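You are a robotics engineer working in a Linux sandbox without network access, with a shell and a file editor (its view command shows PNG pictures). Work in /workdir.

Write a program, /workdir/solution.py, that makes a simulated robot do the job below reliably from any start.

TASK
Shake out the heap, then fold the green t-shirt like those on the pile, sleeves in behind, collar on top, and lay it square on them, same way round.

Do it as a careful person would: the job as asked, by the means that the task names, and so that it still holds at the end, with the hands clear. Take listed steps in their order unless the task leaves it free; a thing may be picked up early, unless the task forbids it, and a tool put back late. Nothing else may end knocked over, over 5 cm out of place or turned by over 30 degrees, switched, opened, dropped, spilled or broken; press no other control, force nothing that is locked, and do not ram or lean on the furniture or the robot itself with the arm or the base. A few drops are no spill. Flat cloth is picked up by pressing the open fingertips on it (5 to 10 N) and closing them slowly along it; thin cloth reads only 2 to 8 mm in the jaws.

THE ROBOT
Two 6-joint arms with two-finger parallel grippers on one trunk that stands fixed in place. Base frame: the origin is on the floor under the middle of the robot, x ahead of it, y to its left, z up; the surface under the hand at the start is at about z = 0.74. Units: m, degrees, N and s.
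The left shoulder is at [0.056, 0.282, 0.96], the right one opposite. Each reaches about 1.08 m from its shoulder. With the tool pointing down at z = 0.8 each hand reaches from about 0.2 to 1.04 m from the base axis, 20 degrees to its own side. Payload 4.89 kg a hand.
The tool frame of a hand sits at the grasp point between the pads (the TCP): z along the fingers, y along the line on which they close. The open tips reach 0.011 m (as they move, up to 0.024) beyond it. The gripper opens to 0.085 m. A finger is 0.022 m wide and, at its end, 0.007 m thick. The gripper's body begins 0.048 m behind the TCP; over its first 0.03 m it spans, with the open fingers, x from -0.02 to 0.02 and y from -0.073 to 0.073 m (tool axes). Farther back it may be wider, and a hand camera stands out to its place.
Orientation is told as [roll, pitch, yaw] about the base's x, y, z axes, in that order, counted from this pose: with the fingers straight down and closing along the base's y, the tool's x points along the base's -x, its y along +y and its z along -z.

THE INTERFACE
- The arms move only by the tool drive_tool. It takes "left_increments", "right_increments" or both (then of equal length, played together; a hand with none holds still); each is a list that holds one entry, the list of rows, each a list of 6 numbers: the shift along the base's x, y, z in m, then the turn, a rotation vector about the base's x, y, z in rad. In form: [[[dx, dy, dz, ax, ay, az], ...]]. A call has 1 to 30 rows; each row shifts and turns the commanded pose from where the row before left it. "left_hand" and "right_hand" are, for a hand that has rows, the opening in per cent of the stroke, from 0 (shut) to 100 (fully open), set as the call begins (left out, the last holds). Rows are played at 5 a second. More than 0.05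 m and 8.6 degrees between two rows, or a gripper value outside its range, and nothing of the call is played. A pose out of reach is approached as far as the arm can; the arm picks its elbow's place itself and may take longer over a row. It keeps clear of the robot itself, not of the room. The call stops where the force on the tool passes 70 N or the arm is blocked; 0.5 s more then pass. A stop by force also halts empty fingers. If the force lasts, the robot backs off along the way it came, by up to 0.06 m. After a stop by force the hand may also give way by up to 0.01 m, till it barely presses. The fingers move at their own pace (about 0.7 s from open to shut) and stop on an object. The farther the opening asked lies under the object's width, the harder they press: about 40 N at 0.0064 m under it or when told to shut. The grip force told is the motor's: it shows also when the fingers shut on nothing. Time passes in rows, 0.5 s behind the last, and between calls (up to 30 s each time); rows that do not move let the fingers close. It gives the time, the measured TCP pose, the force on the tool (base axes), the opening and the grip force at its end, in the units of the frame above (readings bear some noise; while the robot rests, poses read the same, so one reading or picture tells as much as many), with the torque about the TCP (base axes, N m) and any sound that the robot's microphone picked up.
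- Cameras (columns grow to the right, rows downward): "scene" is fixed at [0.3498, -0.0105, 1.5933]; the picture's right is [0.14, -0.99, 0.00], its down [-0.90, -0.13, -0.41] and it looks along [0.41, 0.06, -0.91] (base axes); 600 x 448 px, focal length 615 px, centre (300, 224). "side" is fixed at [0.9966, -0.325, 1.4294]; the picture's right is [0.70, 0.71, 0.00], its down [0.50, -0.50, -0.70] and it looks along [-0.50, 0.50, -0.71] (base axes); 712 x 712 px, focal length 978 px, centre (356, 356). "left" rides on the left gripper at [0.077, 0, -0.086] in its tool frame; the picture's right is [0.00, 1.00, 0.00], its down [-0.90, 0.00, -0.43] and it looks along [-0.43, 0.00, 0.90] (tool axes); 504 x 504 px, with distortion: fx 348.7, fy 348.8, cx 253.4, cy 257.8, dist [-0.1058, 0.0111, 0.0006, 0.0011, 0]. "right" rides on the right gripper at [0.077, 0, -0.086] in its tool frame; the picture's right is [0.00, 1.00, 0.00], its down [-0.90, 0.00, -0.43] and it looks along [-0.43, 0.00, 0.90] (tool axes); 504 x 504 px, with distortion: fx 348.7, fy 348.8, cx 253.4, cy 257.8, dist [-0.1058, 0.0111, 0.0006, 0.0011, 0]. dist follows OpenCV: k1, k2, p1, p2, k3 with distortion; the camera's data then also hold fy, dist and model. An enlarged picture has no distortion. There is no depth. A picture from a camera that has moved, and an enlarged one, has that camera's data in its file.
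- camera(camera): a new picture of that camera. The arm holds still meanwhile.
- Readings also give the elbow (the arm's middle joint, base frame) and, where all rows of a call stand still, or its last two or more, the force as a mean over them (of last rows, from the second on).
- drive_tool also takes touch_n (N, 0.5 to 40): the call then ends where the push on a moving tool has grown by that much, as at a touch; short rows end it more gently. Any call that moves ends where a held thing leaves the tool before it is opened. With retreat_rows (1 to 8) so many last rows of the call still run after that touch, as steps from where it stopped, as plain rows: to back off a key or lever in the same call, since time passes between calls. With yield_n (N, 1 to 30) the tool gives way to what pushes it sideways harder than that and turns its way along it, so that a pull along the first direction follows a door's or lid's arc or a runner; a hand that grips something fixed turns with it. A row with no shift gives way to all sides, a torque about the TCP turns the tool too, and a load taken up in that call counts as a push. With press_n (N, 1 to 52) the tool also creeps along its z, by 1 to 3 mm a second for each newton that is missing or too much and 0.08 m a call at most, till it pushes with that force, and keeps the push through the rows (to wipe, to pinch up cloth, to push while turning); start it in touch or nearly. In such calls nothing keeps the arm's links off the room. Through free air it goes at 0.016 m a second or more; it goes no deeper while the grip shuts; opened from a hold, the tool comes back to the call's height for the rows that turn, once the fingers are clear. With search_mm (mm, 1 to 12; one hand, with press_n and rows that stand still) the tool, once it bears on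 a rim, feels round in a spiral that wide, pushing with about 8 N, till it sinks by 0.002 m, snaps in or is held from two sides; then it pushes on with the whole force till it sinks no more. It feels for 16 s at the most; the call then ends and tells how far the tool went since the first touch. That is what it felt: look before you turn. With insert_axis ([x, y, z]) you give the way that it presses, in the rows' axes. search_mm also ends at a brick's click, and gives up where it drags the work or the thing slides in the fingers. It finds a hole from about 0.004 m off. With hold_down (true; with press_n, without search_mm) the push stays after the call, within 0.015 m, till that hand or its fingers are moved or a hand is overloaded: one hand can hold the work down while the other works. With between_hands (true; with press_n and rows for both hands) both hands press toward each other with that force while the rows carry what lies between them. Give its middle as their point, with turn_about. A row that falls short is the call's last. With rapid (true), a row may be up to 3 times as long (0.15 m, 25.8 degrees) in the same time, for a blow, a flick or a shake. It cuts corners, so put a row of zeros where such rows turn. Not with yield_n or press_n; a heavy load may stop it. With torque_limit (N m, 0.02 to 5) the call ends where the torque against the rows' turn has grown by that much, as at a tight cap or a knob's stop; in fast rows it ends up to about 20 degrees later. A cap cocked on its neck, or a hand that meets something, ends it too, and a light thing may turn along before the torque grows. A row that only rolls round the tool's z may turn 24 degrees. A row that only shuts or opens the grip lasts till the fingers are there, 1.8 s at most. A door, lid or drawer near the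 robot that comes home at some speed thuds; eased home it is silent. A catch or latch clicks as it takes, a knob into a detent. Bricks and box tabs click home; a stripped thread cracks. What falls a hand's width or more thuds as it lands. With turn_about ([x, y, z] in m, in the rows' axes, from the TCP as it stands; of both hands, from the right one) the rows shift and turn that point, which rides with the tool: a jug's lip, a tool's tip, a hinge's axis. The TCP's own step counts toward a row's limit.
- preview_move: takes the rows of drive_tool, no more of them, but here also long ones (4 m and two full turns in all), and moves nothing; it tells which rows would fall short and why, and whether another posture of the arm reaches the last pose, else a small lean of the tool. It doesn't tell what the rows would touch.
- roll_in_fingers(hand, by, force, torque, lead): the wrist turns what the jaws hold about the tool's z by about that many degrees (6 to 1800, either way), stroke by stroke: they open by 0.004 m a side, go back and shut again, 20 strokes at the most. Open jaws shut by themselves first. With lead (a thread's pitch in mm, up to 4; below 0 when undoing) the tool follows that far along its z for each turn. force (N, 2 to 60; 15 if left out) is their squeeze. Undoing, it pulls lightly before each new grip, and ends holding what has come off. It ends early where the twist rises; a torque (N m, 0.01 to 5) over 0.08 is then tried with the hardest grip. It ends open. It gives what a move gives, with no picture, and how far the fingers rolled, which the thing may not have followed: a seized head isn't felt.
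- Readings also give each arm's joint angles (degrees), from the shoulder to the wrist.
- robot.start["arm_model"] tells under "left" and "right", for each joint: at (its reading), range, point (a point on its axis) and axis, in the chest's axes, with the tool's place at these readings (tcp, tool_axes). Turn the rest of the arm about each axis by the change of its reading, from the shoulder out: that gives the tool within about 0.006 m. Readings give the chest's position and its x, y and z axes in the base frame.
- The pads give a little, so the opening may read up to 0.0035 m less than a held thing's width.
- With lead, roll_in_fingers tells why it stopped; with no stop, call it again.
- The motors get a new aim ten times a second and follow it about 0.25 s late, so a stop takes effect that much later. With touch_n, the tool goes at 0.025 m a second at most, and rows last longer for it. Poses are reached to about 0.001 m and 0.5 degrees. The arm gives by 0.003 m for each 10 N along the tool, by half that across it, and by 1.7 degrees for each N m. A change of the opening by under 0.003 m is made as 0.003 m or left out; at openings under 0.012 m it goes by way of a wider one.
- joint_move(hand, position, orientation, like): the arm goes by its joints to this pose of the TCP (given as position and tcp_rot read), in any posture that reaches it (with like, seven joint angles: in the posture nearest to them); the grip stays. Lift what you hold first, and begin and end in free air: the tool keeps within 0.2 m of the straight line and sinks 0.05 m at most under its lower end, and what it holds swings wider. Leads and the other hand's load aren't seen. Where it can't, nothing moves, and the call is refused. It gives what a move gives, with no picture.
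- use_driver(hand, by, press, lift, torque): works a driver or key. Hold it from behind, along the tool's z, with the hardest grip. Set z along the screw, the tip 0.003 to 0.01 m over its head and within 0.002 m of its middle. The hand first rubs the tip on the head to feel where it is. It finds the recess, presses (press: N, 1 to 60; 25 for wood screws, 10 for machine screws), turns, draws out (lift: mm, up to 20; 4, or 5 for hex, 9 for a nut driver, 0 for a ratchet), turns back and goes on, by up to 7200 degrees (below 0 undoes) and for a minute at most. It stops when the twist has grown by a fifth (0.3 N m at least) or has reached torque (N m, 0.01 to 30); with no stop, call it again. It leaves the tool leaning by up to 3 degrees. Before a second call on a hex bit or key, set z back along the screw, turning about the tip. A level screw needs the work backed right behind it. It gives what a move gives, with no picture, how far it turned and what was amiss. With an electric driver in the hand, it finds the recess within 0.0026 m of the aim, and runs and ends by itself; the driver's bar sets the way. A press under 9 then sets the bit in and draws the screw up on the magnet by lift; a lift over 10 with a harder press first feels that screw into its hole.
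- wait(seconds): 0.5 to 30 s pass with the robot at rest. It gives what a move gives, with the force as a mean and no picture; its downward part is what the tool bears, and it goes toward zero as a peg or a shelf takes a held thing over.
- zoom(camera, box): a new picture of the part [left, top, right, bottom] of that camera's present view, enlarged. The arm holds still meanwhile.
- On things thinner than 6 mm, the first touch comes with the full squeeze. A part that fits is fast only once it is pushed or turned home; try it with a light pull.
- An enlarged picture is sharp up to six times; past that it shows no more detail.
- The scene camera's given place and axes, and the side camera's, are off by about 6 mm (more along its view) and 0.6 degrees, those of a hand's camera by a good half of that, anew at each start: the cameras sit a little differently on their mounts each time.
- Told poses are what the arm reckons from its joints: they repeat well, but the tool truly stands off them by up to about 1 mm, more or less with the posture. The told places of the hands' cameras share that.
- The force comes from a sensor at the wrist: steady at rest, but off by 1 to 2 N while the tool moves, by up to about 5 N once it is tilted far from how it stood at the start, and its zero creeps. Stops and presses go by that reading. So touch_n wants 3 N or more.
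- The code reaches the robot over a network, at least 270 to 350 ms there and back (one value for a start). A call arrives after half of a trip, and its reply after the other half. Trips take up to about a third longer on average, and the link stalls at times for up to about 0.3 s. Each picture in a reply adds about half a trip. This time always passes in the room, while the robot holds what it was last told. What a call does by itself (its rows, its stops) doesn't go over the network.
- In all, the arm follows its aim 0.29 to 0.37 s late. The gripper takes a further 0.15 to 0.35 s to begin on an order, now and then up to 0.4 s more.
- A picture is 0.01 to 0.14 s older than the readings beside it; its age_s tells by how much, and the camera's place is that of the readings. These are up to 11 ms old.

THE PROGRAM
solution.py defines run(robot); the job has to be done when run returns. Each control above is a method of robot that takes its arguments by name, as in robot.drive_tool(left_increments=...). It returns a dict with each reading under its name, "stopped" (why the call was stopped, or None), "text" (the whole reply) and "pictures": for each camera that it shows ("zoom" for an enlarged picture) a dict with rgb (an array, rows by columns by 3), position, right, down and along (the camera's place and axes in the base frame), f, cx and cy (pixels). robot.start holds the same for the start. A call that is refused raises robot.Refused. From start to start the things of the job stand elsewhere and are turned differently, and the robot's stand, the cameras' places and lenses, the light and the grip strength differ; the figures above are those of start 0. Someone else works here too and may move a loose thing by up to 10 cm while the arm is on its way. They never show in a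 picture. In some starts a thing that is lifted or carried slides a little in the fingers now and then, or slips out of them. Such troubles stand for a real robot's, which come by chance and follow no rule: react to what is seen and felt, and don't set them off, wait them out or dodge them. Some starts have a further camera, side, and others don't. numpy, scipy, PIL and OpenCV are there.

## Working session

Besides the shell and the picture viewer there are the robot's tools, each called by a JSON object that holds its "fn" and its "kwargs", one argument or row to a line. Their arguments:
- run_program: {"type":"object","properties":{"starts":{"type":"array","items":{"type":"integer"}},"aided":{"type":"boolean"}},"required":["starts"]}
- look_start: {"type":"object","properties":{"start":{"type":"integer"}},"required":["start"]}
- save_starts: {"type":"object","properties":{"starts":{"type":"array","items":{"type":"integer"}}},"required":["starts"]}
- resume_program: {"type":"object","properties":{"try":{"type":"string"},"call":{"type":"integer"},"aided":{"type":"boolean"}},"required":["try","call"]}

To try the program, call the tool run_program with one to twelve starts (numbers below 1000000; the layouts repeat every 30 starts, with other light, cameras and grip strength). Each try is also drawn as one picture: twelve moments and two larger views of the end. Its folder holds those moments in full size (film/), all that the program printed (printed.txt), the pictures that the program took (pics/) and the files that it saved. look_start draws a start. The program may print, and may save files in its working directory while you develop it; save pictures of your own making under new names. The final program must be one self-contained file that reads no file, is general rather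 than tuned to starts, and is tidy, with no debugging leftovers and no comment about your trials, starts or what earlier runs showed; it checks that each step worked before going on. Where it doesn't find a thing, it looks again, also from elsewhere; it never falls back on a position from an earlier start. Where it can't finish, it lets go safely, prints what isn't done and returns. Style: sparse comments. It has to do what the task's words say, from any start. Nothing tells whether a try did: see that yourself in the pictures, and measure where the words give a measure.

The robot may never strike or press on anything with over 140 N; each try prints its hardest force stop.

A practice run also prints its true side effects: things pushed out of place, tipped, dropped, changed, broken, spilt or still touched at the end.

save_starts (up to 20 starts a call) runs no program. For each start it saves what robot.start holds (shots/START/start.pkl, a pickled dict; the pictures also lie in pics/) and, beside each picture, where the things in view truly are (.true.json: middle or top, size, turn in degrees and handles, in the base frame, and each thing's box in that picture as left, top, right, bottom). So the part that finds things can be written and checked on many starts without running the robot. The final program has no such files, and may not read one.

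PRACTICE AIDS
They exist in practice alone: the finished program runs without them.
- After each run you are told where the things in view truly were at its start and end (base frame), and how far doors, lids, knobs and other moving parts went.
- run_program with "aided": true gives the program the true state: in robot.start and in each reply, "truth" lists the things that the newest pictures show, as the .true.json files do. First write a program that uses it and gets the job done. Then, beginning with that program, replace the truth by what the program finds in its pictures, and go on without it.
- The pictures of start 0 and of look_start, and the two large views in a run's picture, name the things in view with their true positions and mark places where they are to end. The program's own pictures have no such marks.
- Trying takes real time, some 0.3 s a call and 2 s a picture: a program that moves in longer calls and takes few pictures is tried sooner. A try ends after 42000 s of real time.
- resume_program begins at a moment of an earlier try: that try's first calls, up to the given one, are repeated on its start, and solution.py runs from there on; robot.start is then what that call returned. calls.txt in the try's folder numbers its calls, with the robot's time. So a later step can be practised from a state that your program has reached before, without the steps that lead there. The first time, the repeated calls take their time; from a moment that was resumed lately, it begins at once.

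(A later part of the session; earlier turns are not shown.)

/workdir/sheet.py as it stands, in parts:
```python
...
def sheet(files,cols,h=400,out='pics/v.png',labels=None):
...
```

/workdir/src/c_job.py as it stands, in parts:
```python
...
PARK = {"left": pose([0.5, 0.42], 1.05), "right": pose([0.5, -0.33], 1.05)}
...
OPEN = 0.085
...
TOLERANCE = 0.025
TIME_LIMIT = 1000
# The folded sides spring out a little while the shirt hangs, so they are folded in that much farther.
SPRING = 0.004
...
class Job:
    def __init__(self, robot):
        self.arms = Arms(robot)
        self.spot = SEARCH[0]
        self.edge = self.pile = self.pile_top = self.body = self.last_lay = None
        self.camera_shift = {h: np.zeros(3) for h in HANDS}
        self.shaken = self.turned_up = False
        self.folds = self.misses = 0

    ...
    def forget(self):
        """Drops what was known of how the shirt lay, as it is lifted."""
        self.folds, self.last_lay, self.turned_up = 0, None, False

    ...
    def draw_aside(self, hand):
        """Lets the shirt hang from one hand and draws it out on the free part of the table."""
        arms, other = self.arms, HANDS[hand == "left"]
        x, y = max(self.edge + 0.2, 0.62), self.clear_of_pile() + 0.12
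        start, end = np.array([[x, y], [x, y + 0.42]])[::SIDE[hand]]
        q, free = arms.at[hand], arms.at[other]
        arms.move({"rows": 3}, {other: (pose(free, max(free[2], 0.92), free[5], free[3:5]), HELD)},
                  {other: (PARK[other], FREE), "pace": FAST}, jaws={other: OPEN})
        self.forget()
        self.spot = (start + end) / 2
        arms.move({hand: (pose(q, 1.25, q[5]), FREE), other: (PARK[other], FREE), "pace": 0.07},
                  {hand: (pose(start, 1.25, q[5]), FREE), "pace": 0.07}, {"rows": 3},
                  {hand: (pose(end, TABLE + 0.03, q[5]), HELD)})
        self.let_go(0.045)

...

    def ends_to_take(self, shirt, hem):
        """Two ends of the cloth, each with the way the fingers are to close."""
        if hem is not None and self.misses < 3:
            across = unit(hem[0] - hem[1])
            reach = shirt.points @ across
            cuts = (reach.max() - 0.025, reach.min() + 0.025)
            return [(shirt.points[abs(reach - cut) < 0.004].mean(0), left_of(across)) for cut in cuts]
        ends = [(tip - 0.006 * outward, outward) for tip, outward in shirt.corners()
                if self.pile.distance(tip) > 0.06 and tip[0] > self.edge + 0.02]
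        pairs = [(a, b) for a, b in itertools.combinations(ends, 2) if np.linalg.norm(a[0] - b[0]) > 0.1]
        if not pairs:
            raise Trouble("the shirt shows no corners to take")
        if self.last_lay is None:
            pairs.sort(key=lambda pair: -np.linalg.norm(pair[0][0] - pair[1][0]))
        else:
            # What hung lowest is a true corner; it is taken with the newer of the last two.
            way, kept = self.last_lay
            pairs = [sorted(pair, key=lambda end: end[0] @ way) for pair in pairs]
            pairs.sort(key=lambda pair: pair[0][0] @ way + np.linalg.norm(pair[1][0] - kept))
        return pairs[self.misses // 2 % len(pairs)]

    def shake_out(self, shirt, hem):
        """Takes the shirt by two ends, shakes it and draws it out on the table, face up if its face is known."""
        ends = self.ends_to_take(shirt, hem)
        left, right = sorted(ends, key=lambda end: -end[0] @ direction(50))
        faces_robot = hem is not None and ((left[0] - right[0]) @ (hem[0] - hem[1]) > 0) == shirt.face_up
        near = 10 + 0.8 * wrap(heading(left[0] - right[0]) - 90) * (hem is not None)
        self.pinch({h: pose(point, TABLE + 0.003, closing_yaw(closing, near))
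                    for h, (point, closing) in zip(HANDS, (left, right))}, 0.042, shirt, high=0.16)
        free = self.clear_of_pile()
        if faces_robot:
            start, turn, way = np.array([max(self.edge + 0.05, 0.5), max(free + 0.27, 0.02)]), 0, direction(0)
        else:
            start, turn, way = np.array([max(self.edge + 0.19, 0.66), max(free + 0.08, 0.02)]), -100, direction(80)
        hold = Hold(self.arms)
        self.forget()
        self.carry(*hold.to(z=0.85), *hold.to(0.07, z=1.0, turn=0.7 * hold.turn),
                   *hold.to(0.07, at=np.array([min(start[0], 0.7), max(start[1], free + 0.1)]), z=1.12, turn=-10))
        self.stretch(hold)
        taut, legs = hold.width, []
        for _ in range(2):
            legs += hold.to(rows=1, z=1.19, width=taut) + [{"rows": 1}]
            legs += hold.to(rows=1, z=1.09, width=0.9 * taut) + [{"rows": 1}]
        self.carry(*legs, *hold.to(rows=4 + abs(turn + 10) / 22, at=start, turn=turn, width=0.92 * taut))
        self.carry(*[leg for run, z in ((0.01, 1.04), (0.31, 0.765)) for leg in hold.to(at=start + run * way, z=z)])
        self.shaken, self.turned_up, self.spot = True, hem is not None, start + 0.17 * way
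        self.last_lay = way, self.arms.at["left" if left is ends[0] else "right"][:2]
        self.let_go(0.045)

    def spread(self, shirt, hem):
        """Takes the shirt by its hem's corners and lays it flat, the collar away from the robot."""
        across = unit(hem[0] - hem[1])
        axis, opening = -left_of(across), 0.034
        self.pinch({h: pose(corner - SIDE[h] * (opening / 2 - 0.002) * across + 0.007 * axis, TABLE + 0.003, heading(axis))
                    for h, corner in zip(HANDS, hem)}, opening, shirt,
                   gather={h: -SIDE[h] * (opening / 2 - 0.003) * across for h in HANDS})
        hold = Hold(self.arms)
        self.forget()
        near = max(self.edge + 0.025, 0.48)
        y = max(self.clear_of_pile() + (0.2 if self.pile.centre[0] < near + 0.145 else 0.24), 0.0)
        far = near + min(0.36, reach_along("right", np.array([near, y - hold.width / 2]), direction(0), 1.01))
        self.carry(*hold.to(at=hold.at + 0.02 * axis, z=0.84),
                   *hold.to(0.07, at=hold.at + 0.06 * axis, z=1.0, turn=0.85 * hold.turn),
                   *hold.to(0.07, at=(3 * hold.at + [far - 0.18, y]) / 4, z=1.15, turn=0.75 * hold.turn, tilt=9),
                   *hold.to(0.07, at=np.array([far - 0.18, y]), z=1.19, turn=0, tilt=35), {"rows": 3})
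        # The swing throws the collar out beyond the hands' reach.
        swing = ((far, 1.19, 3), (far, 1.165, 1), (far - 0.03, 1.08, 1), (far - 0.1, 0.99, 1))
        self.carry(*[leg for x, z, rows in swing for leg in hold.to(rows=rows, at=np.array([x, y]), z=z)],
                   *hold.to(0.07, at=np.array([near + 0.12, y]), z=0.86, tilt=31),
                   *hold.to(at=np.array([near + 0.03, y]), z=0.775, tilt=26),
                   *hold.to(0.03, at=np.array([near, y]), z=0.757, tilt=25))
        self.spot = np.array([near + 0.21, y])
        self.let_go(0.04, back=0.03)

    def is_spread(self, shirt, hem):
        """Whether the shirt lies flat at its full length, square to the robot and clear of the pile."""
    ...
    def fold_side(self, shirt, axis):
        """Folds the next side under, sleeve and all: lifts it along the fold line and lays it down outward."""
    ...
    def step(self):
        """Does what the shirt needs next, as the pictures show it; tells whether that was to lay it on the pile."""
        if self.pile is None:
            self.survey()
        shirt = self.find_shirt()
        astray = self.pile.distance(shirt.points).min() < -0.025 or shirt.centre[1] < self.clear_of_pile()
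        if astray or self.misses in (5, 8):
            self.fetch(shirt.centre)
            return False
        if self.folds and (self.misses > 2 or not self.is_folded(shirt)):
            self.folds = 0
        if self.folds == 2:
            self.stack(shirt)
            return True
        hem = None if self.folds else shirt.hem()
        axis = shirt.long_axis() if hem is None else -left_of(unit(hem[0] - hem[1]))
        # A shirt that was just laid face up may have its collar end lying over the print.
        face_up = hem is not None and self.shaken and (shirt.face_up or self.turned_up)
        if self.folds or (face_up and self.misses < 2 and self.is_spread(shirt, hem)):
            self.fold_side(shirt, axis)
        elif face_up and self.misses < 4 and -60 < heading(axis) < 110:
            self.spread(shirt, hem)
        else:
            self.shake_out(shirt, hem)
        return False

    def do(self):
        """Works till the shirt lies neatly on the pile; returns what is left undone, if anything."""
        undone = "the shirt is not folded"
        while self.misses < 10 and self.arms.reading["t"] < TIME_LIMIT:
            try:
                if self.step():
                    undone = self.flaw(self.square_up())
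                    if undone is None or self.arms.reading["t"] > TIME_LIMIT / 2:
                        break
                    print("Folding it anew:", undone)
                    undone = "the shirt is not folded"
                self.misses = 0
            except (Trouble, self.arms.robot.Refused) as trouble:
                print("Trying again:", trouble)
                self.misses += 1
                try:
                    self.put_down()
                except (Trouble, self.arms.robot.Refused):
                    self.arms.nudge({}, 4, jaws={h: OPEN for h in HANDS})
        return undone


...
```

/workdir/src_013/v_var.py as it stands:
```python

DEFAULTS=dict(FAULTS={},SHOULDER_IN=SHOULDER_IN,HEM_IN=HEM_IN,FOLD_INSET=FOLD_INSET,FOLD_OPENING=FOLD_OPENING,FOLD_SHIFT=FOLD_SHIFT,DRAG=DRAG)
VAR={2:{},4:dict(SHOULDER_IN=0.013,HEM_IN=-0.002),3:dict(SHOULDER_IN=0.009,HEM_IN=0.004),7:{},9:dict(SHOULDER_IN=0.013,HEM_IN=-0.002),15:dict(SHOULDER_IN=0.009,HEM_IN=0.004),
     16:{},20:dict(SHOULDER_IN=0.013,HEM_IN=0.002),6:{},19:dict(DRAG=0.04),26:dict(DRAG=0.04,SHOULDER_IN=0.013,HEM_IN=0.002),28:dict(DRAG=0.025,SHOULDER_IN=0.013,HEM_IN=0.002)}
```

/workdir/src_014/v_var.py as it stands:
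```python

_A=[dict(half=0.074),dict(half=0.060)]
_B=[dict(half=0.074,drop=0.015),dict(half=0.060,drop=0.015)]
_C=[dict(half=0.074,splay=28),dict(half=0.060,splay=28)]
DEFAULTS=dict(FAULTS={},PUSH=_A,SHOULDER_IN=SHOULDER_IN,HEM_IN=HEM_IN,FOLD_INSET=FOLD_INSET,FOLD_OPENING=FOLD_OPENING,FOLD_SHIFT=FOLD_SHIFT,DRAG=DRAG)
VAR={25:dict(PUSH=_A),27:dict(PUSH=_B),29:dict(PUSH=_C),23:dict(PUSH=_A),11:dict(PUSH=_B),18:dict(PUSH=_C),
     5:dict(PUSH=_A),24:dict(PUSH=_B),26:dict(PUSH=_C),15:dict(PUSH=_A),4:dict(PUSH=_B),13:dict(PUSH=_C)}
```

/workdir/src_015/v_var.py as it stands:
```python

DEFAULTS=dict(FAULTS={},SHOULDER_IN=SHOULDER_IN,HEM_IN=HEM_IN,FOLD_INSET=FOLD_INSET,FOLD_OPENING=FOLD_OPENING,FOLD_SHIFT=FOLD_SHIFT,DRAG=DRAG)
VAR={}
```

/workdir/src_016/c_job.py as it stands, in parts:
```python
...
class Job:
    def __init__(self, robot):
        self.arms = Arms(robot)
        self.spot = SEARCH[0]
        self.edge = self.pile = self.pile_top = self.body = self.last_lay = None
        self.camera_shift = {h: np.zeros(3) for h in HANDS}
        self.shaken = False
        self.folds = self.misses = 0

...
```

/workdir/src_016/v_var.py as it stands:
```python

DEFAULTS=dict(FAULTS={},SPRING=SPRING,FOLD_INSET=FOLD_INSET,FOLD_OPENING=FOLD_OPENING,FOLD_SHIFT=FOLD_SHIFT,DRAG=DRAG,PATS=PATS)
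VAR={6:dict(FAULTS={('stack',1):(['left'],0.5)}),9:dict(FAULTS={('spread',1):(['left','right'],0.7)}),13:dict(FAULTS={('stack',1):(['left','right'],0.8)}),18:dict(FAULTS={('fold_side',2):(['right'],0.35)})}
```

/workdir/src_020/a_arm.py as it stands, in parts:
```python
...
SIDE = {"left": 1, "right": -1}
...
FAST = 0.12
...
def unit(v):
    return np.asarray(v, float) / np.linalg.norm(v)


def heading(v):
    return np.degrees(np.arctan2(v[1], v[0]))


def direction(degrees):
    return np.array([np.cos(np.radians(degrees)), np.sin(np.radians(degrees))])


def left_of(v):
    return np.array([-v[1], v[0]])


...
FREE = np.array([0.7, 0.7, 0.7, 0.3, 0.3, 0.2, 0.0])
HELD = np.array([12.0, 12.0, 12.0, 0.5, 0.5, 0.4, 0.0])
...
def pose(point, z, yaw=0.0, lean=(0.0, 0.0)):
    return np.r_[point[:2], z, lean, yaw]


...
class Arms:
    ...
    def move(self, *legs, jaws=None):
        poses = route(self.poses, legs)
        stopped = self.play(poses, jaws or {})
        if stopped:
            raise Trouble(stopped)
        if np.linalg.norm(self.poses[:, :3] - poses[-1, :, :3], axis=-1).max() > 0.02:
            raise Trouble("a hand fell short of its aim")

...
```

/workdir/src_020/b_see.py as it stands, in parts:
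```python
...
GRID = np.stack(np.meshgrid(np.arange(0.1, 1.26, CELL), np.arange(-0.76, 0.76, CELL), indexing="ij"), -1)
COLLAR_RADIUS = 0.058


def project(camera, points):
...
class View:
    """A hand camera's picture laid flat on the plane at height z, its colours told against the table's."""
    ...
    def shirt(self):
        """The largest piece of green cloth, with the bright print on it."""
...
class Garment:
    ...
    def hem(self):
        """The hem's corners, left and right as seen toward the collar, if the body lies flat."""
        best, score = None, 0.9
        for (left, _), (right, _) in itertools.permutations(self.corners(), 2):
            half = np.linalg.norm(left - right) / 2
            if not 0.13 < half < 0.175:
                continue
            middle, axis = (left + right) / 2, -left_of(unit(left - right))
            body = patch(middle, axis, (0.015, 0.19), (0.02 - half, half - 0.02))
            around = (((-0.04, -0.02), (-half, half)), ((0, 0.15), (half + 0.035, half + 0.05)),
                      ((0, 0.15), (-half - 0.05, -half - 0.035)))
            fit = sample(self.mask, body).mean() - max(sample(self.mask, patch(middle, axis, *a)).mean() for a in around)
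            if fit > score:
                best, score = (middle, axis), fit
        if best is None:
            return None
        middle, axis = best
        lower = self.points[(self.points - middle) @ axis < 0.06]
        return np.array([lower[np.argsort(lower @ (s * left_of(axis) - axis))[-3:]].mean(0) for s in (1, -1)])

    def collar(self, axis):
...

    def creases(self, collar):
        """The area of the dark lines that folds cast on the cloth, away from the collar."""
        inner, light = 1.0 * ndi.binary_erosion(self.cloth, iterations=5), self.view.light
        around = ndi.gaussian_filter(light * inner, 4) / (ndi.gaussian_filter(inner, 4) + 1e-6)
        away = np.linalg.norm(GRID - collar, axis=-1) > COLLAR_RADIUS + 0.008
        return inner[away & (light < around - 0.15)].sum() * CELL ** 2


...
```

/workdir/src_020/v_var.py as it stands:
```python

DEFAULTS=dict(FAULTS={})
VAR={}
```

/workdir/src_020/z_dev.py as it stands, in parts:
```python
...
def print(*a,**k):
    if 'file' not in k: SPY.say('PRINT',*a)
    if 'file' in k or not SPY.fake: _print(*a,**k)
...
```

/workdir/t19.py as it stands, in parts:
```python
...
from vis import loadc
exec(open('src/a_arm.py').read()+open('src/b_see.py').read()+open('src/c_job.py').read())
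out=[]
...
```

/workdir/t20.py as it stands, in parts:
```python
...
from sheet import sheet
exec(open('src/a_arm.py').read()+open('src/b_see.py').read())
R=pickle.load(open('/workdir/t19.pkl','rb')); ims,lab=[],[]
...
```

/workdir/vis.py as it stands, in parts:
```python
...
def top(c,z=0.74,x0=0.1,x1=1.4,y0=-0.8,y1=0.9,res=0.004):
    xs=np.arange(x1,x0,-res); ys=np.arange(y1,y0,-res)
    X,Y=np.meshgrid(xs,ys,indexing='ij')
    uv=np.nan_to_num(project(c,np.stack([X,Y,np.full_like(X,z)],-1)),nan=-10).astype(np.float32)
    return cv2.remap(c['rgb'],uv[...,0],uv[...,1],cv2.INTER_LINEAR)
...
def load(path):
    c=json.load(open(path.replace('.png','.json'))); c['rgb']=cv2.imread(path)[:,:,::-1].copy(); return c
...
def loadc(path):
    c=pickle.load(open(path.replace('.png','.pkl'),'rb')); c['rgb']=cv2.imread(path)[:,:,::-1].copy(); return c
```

View /workdir/pics/v.png

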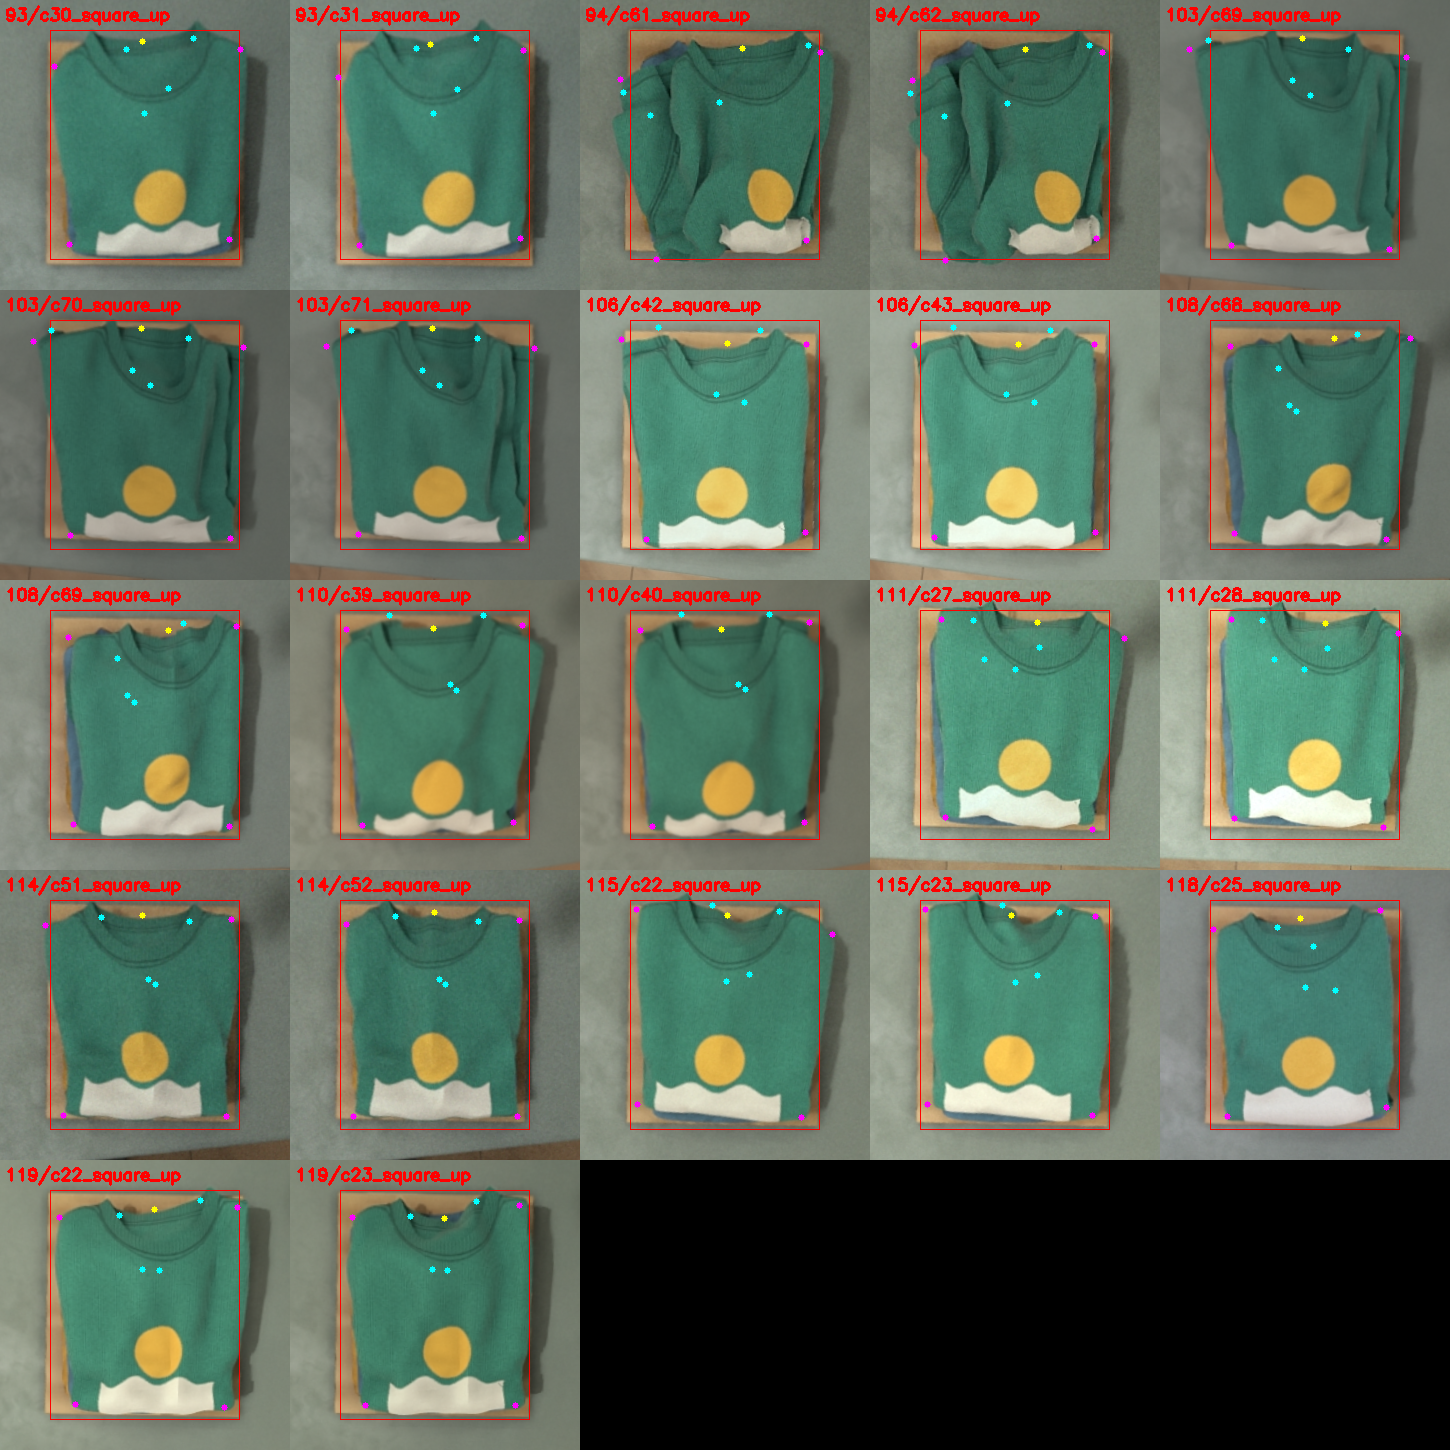

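```bash
cd /workdir && rm -rf src_021 && cp -r src src_021 && python3 - <<'EOF'
def sub(s,a,b):
    assert s.count(a)==1,(s.count(a),a); return s.replace(a,b)
s=open('src/b_see.py').read()
s=sub(s,"best, score = None, 0.9\n","best, score = None, 0.95\n")
s=sub(s,"""        return np.array([lower[np.argsort(lower @ (s * left_of(axis) - axis))[-3:]].mean(0) for s in (1, -1)])
""","""        hem = np.array([lower[np.argsort(lower @ (s * left_of(axis) - axis))[-3:]].mean(0) for s in (1, -1)])
        return hem if np.linalg.norm(hem[0] - hem[1]) < WIDEST_HEM else None
""")
s=sub(s,"COLLAR_RADIUS = 0.058\n","COLLAR_RADIUS = 0.058\nWIDEST_HEM = 0.328\n")
s=sub(s,'''    def creases(self''','''    def sleeves(self, hem):
        """A point on the left and on the right sleeve, each with the way toward the collar, if hem or collar show it."""
        if hem is not None:
            axis = -left_of(unit(hem[0] - hem[1]))
            waist = hem.mean(0) + 0.17 * axis
        elif self.face_up:
            collar, darkness = max((self.collar(direction(a)) for a in range(0, 360, 15)), key=lambda found: found[1])
            way = collar - GRID[self.mask & ~self.cloth].mean(0)
            if darkness < 0.028 or not 0.12 < np.linalg.norm(way) < 0.2:
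                return None
            axis, waist = unit(way), collar - 0.2 * unit(way)
        else:
            return None
        upper = self.points[(self.points - waist) @ axis > 0]
        reach = upper @ left_of(axis)
        cuts = [upper[abs(reach - level) < 0.004] for level in (reach.max() - 0.025, reach.min() + 0.025)]
        return [(cut[np.argsort(cut @ axis)[len(cut) // 2]], axis) for cut in cuts]

    def creases(self''')
open('src/b_see.py','w').write(s)

s=open('src/c_job.py').read()
s=sub(s,"TIME_LIMIT = 1000\n","TIME_LIMIT = 1200\nREFOLD_TIME = 500\n")
s=sub(s,"""self.arms.reading["t"] > TIME_LIMIT / 2""","""self.arms.reading["t"] > TIME_LIMIT - REFOLD_TIME""")
s=sub(s,"self.edge = self.pile = self.pile_top = self.body = self.last_lay = None","self.edge = self.pile = self.pile_top = self.body = self.last_lay = self.laid = None")
s=sub(s,"self.shaken = self.turned_up = False","self.shaken = False")
s=sub(s,"self.folds, self.last_lay, self.turned_up = 0, None, False","self.folds, self.last_lay, self.laid = 0, None, None")
s=sub(s,"""        q, free = arms.at[hand], arms.at[other]
        arms.move({"rows": 3}, {other: (pose(free, max(free[2], 0.92), free[5], free[3:5]), HELD)},
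                  {other: (PARK[other], FREE), "pace": FAST}, jaws={other: OPEN})
""","""        q, free, aside = arms.at[hand], arms.at[other], PARK[other].copy()
        aside[1] = SIDE[other] * max(SIDE[other] * aside[1], SIDE[other] * q[1] + 0.28)
        arms.move({"rows": 3}, {other: (pose(free, max(free[2], 0.92), free[5], free[3:5]), HELD)},
                  {other: (aside, FREE), "pace": FAST}, jaws={other: OPEN})
""")
s=sub(s,"""other: (PARK[other], FREE), "pace": 0.07},
                  {hand: (pose(start""","""other: (aside, FREE), "pace": 0.07},
                  {hand: (pose(start""")
s=sub(s,'''    def ends_to_take(self, shirt, hem):
        """Two ends of the cloth, each with the way the fingers are to close."""
        if hem is not None and self.misses < 3:
            across = unit(hem[0] - hem[1])
            reach = shirt.points @ across
            cuts = (reach.max() - 0.025, reach.min() + 0.025)
            return [(shirt.points[abs(reach - cut) < 0.004].mean(0), left_of(across)) for cut in cuts]
''','''    def corners_to_take(self, shirt):
        """Two corners of the cloth, each with the way the fingers are to close."""
''')
s=sub(s,"""        ends = self.ends_to_take(shirt, hem)
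""","""        sleeves = shirt.sleeves(hem) if self.misses < 3 else None
        ends = sleeves or self.corners_to_take(shirt)
""")
s=sub(s,"faces_robot = hem is not None and ((left[0] - right[0]) @ (hem[0] - hem[1]) > 0) == shirt.face_up","faces_robot = sleeves and (left is ends[0]) == shirt.face_up")
s=sub(s,"* (hem is not None)\n","* bool(sleeves)\n")
s=sub(s,"self.shaken, self.turned_up, self.spot = True, hem is not None, start + 0.17 * way",'self.shaken, self.laid, self.spot = True, "face up" if sleeves else None, start + 0.17 * way')
s=sub(s,"self.spot = np.array([near + 0.21, y])",'self.laid, self.spot = "flat", np.array([near + 0.21, y])')
s=sub(s,"""        face_up = hem is not None and self.shaken and (shirt.face_up or self.turned_up)
        if self.folds or (face_up and self.misses < 2 and self.is_spread(shirt, hem)):
            self.fold_side(shirt, axis)
        elif face_up and self.misses < 4 and -60 < heading(axis) < 110:
""","""        ready = hem is not None and self.shaken and (shirt.face_up or self.laid == "face up")
        if self.folds or (ready and self.laid == "flat" and self.misses < 2 and self.is_spread(shirt, hem)):
            self.fold_side(shirt, axis)
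        elif ready and self.laid != "flat" and self.misses < 4 and -60 < heading(axis) < 110:
""")
open('src/c_job.py','w').write(s)
EOF
cat > t21.py <<'EOF'
"""sleeves(), hem() and is_spread margins on recorded looks, old against new"""
import glob,re,numpy as np,cv2,sys,pickle
from vis import loadc,top
from sheet import sheet
exec(open('src/a_arm.py').read()+open('src/b_see.py').read())
R={r['f']:r for r in pickle.load(open('t19.pkl','rb'))}; ims,lab,M,D=[],[],[],[]
for f in sorted(sum([glob.glob('runs/%s_*/c*_left.png'%g) for g in sys.argv[1:]],[])):
    if not re.search('_(lay|flat|mishap|off|heap)_',f): continue
    c=loadc(f); g=View(c,0.746).shirt(); r=R.get(f[5:-9])
    if g is None or not g.whole: continue
    hem=g.hem(); sl=g.sleeves(hem)
    if r and r['hem'] is not None and r['err']<0.03 and hem is None: print('LOST',f)
    if 'heap' in f and sl: print('HEAP',f)
    if r and hem is not None and r['err']<0.02:
        across=unit(hem[0]-hem[1]); reach=g.points@across
        old=[g.points[abs(reach-cut)<0.004].mean(0) for cut in (reach.max()-0.025,reach.min()+0.025)]
        d=max(np.linalg.norm(o-n[0]) for o,n in zip(old,sl))
        if 'lay' in f: D.append(d)
        if 'lay' in f and d>0.008: print('DIFF',f,round(1e3*d))
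        if 'flat' in f:
            axis=-left_of(across); col,dark=g.collar(axis); off=col-hem.mean(0); M.append((dark,off@axis/np.linalg.norm(hem[0]-hem[1]),abs(off@left_of(axis)),axis[0]))
    elif sl:
        m=g.centre; im=top(c,0.746,m[0]-.33,m[0]+.33,m[1]-.33,m[1]+.33,0.003)[:,:,::-1].copy(); px=lambda q:(int((m[1]+.33-q[1])/.003),int((m[0]+.33-q[0])/.003))
        for (p,a),col in zip(sl,((0,0,255),(255,0,0))): cv2.arrowedLine(im,px(p),px(p+0.04*a),col,2)
        ims.append(im); lab.append(f.split('start')[1][:8]+('hem' if hem is not None else ''))
print(np.percentile(M,[0,2,10,50,90,98,100],axis=0).round(3),np.percentile(D,[50,90,100]))
sheet(ims,7,220,labels=lab)
EOF
OMP_NUM_THREADS=1 python3 t21.py 013 014 015 016 021
```

```text
DIFF runs/016_start78/c27_lay_left.png 263
DIFF runs/021_start101/c63_lay_left.png 100
DIFF runs/021_start101/c72_lay_left.png 117
DIFF runs/021_start106/c15_lay_left.png 76
DIFF runs/021_start106/c24_lay_left.png 76
DIFF runs/021_start106/c27_lay_left.png 85
DIFF runs/021_start108/c08_lay_left.png 56
[[2.700e-02 1.340e+00 0.000e+00 2.010e-01]
 [3.000e-02 1.368e+00 0.000e+00 5.160e-01]
 [3.200e-02 1.413e+00 1.000e-03 9.990e-01]
 [3.600e-02 1.448e+00 7.000e-03 1.000e+00]
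 [3.800e-02 1.505e+00 1.600e-02 1.000e+00]
 [3.900e-02 1.548e+00 2.200e-02 1.000e+00]
 [3.900e-02 1.585e+00 3.300e-02 1.000e+00]] [0.00315041 0.00388635 0.262587  ]
```

View /workdir/pics/v.png

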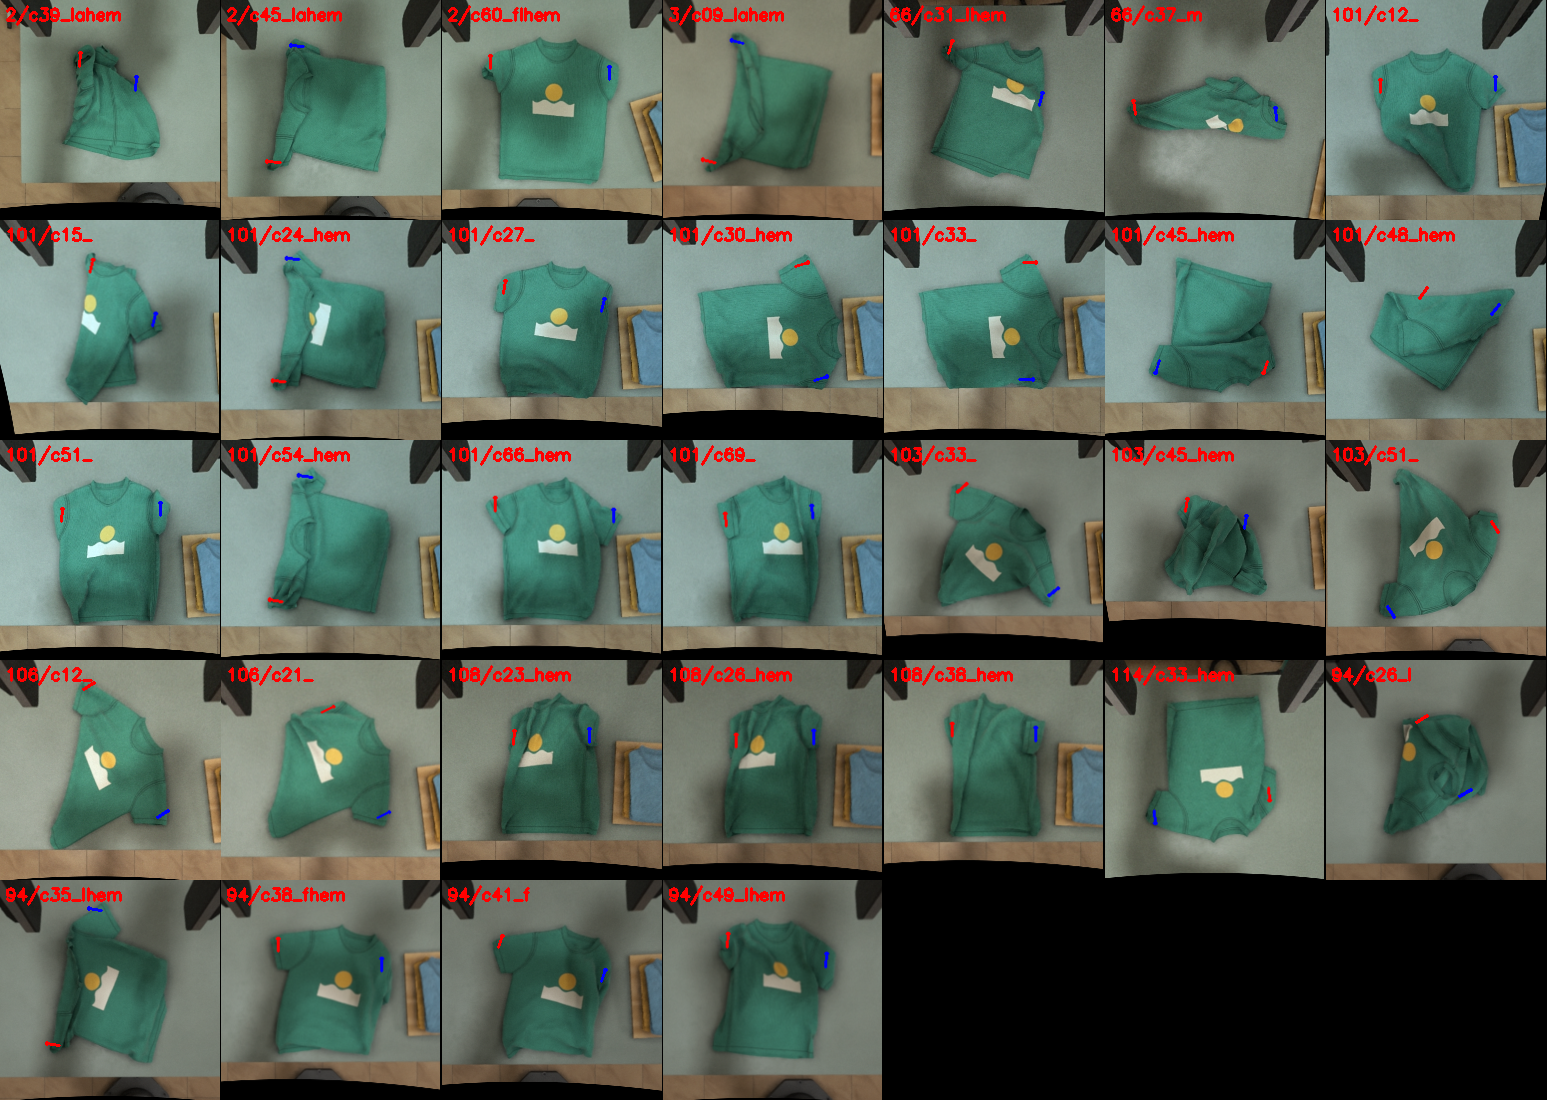

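```bash
cd /workdir && ls && cmp solution.py solution_020.py && echo same && wc -l src/*.py && cat build.sh && cat src/v_var.py
```

```text
build.sh
dry.py
dry2.py
dry3.py
dry4.py
e1.py
e2.py
keys.py
lay.py
lib0.py
lib1.py
lib2.py
meas.py
measf.py
pics
runs
sheet.py
shots
solution.py
solution_020.py
src
src_008
src_013
src_014
src_015
src_016
src_020
src_021
st1.py
start0
t10.py
t11.py
t12.py
t13.py
t14.py
t15.py
t16.py
t17.py
t18.py
t19.pkl
t19.py
t2.py
t20.py
t21.py
t3.py
t4.py
t5.py
t6.py
t7.py
t8.py
t9.py
t_plan.py
tp.py
tv.py
vis.py
xb.sh
same
  293 src/a_arm.py
  249 src/b_exp.py
  217 src/b_see.py
  502 src/c_job.py
    7 src/v_var.py
   36 src/x_exp.py
    2 src/x_par.py
    5 src/x_pats.py
   22 src/x_pinch.py
   72 src/z_dev.py
 1405 total
#!/bin/bash
# build.sh parts... : dev build with logging
{ for p in "$@"; do cat src/$p.py; done; echo; python3 -c "print('KEYS_SRC='+repr(open('keys.py').read()))"; cat src/z_dev.py; } > solution.py

DEFAULTS=dict(FAULTS={},TIME_LIMIT=760)
VAR={13:dict(FAULTS={('stack',1):(['left','right'],0.8)}),18:dict(FAULTS={('fold_side',2):(['right'],0.35)}),
     4:dict(FAULTS={('stack',2):(['right'],0.4)}),24:dict(FAULTS={('stack',1):(['right'],0.9)}),
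     3:dict(FAULTS={('shake_out',2):(['right'],0.3)}),11:dict(FAULTS={('spread',2):(['left'],0.5)}),
     16:dict(FAULTS={('shake_out',3):(['left'],0.5)}),20:dict(FAULTS={('fold_side',1):(['left'],0.5)}),
     25:dict(FAULTS={('stack',2):(['left'],0.7)}),28:dict(FAULTS={('spread',1):(['right'],0.8)})}
```

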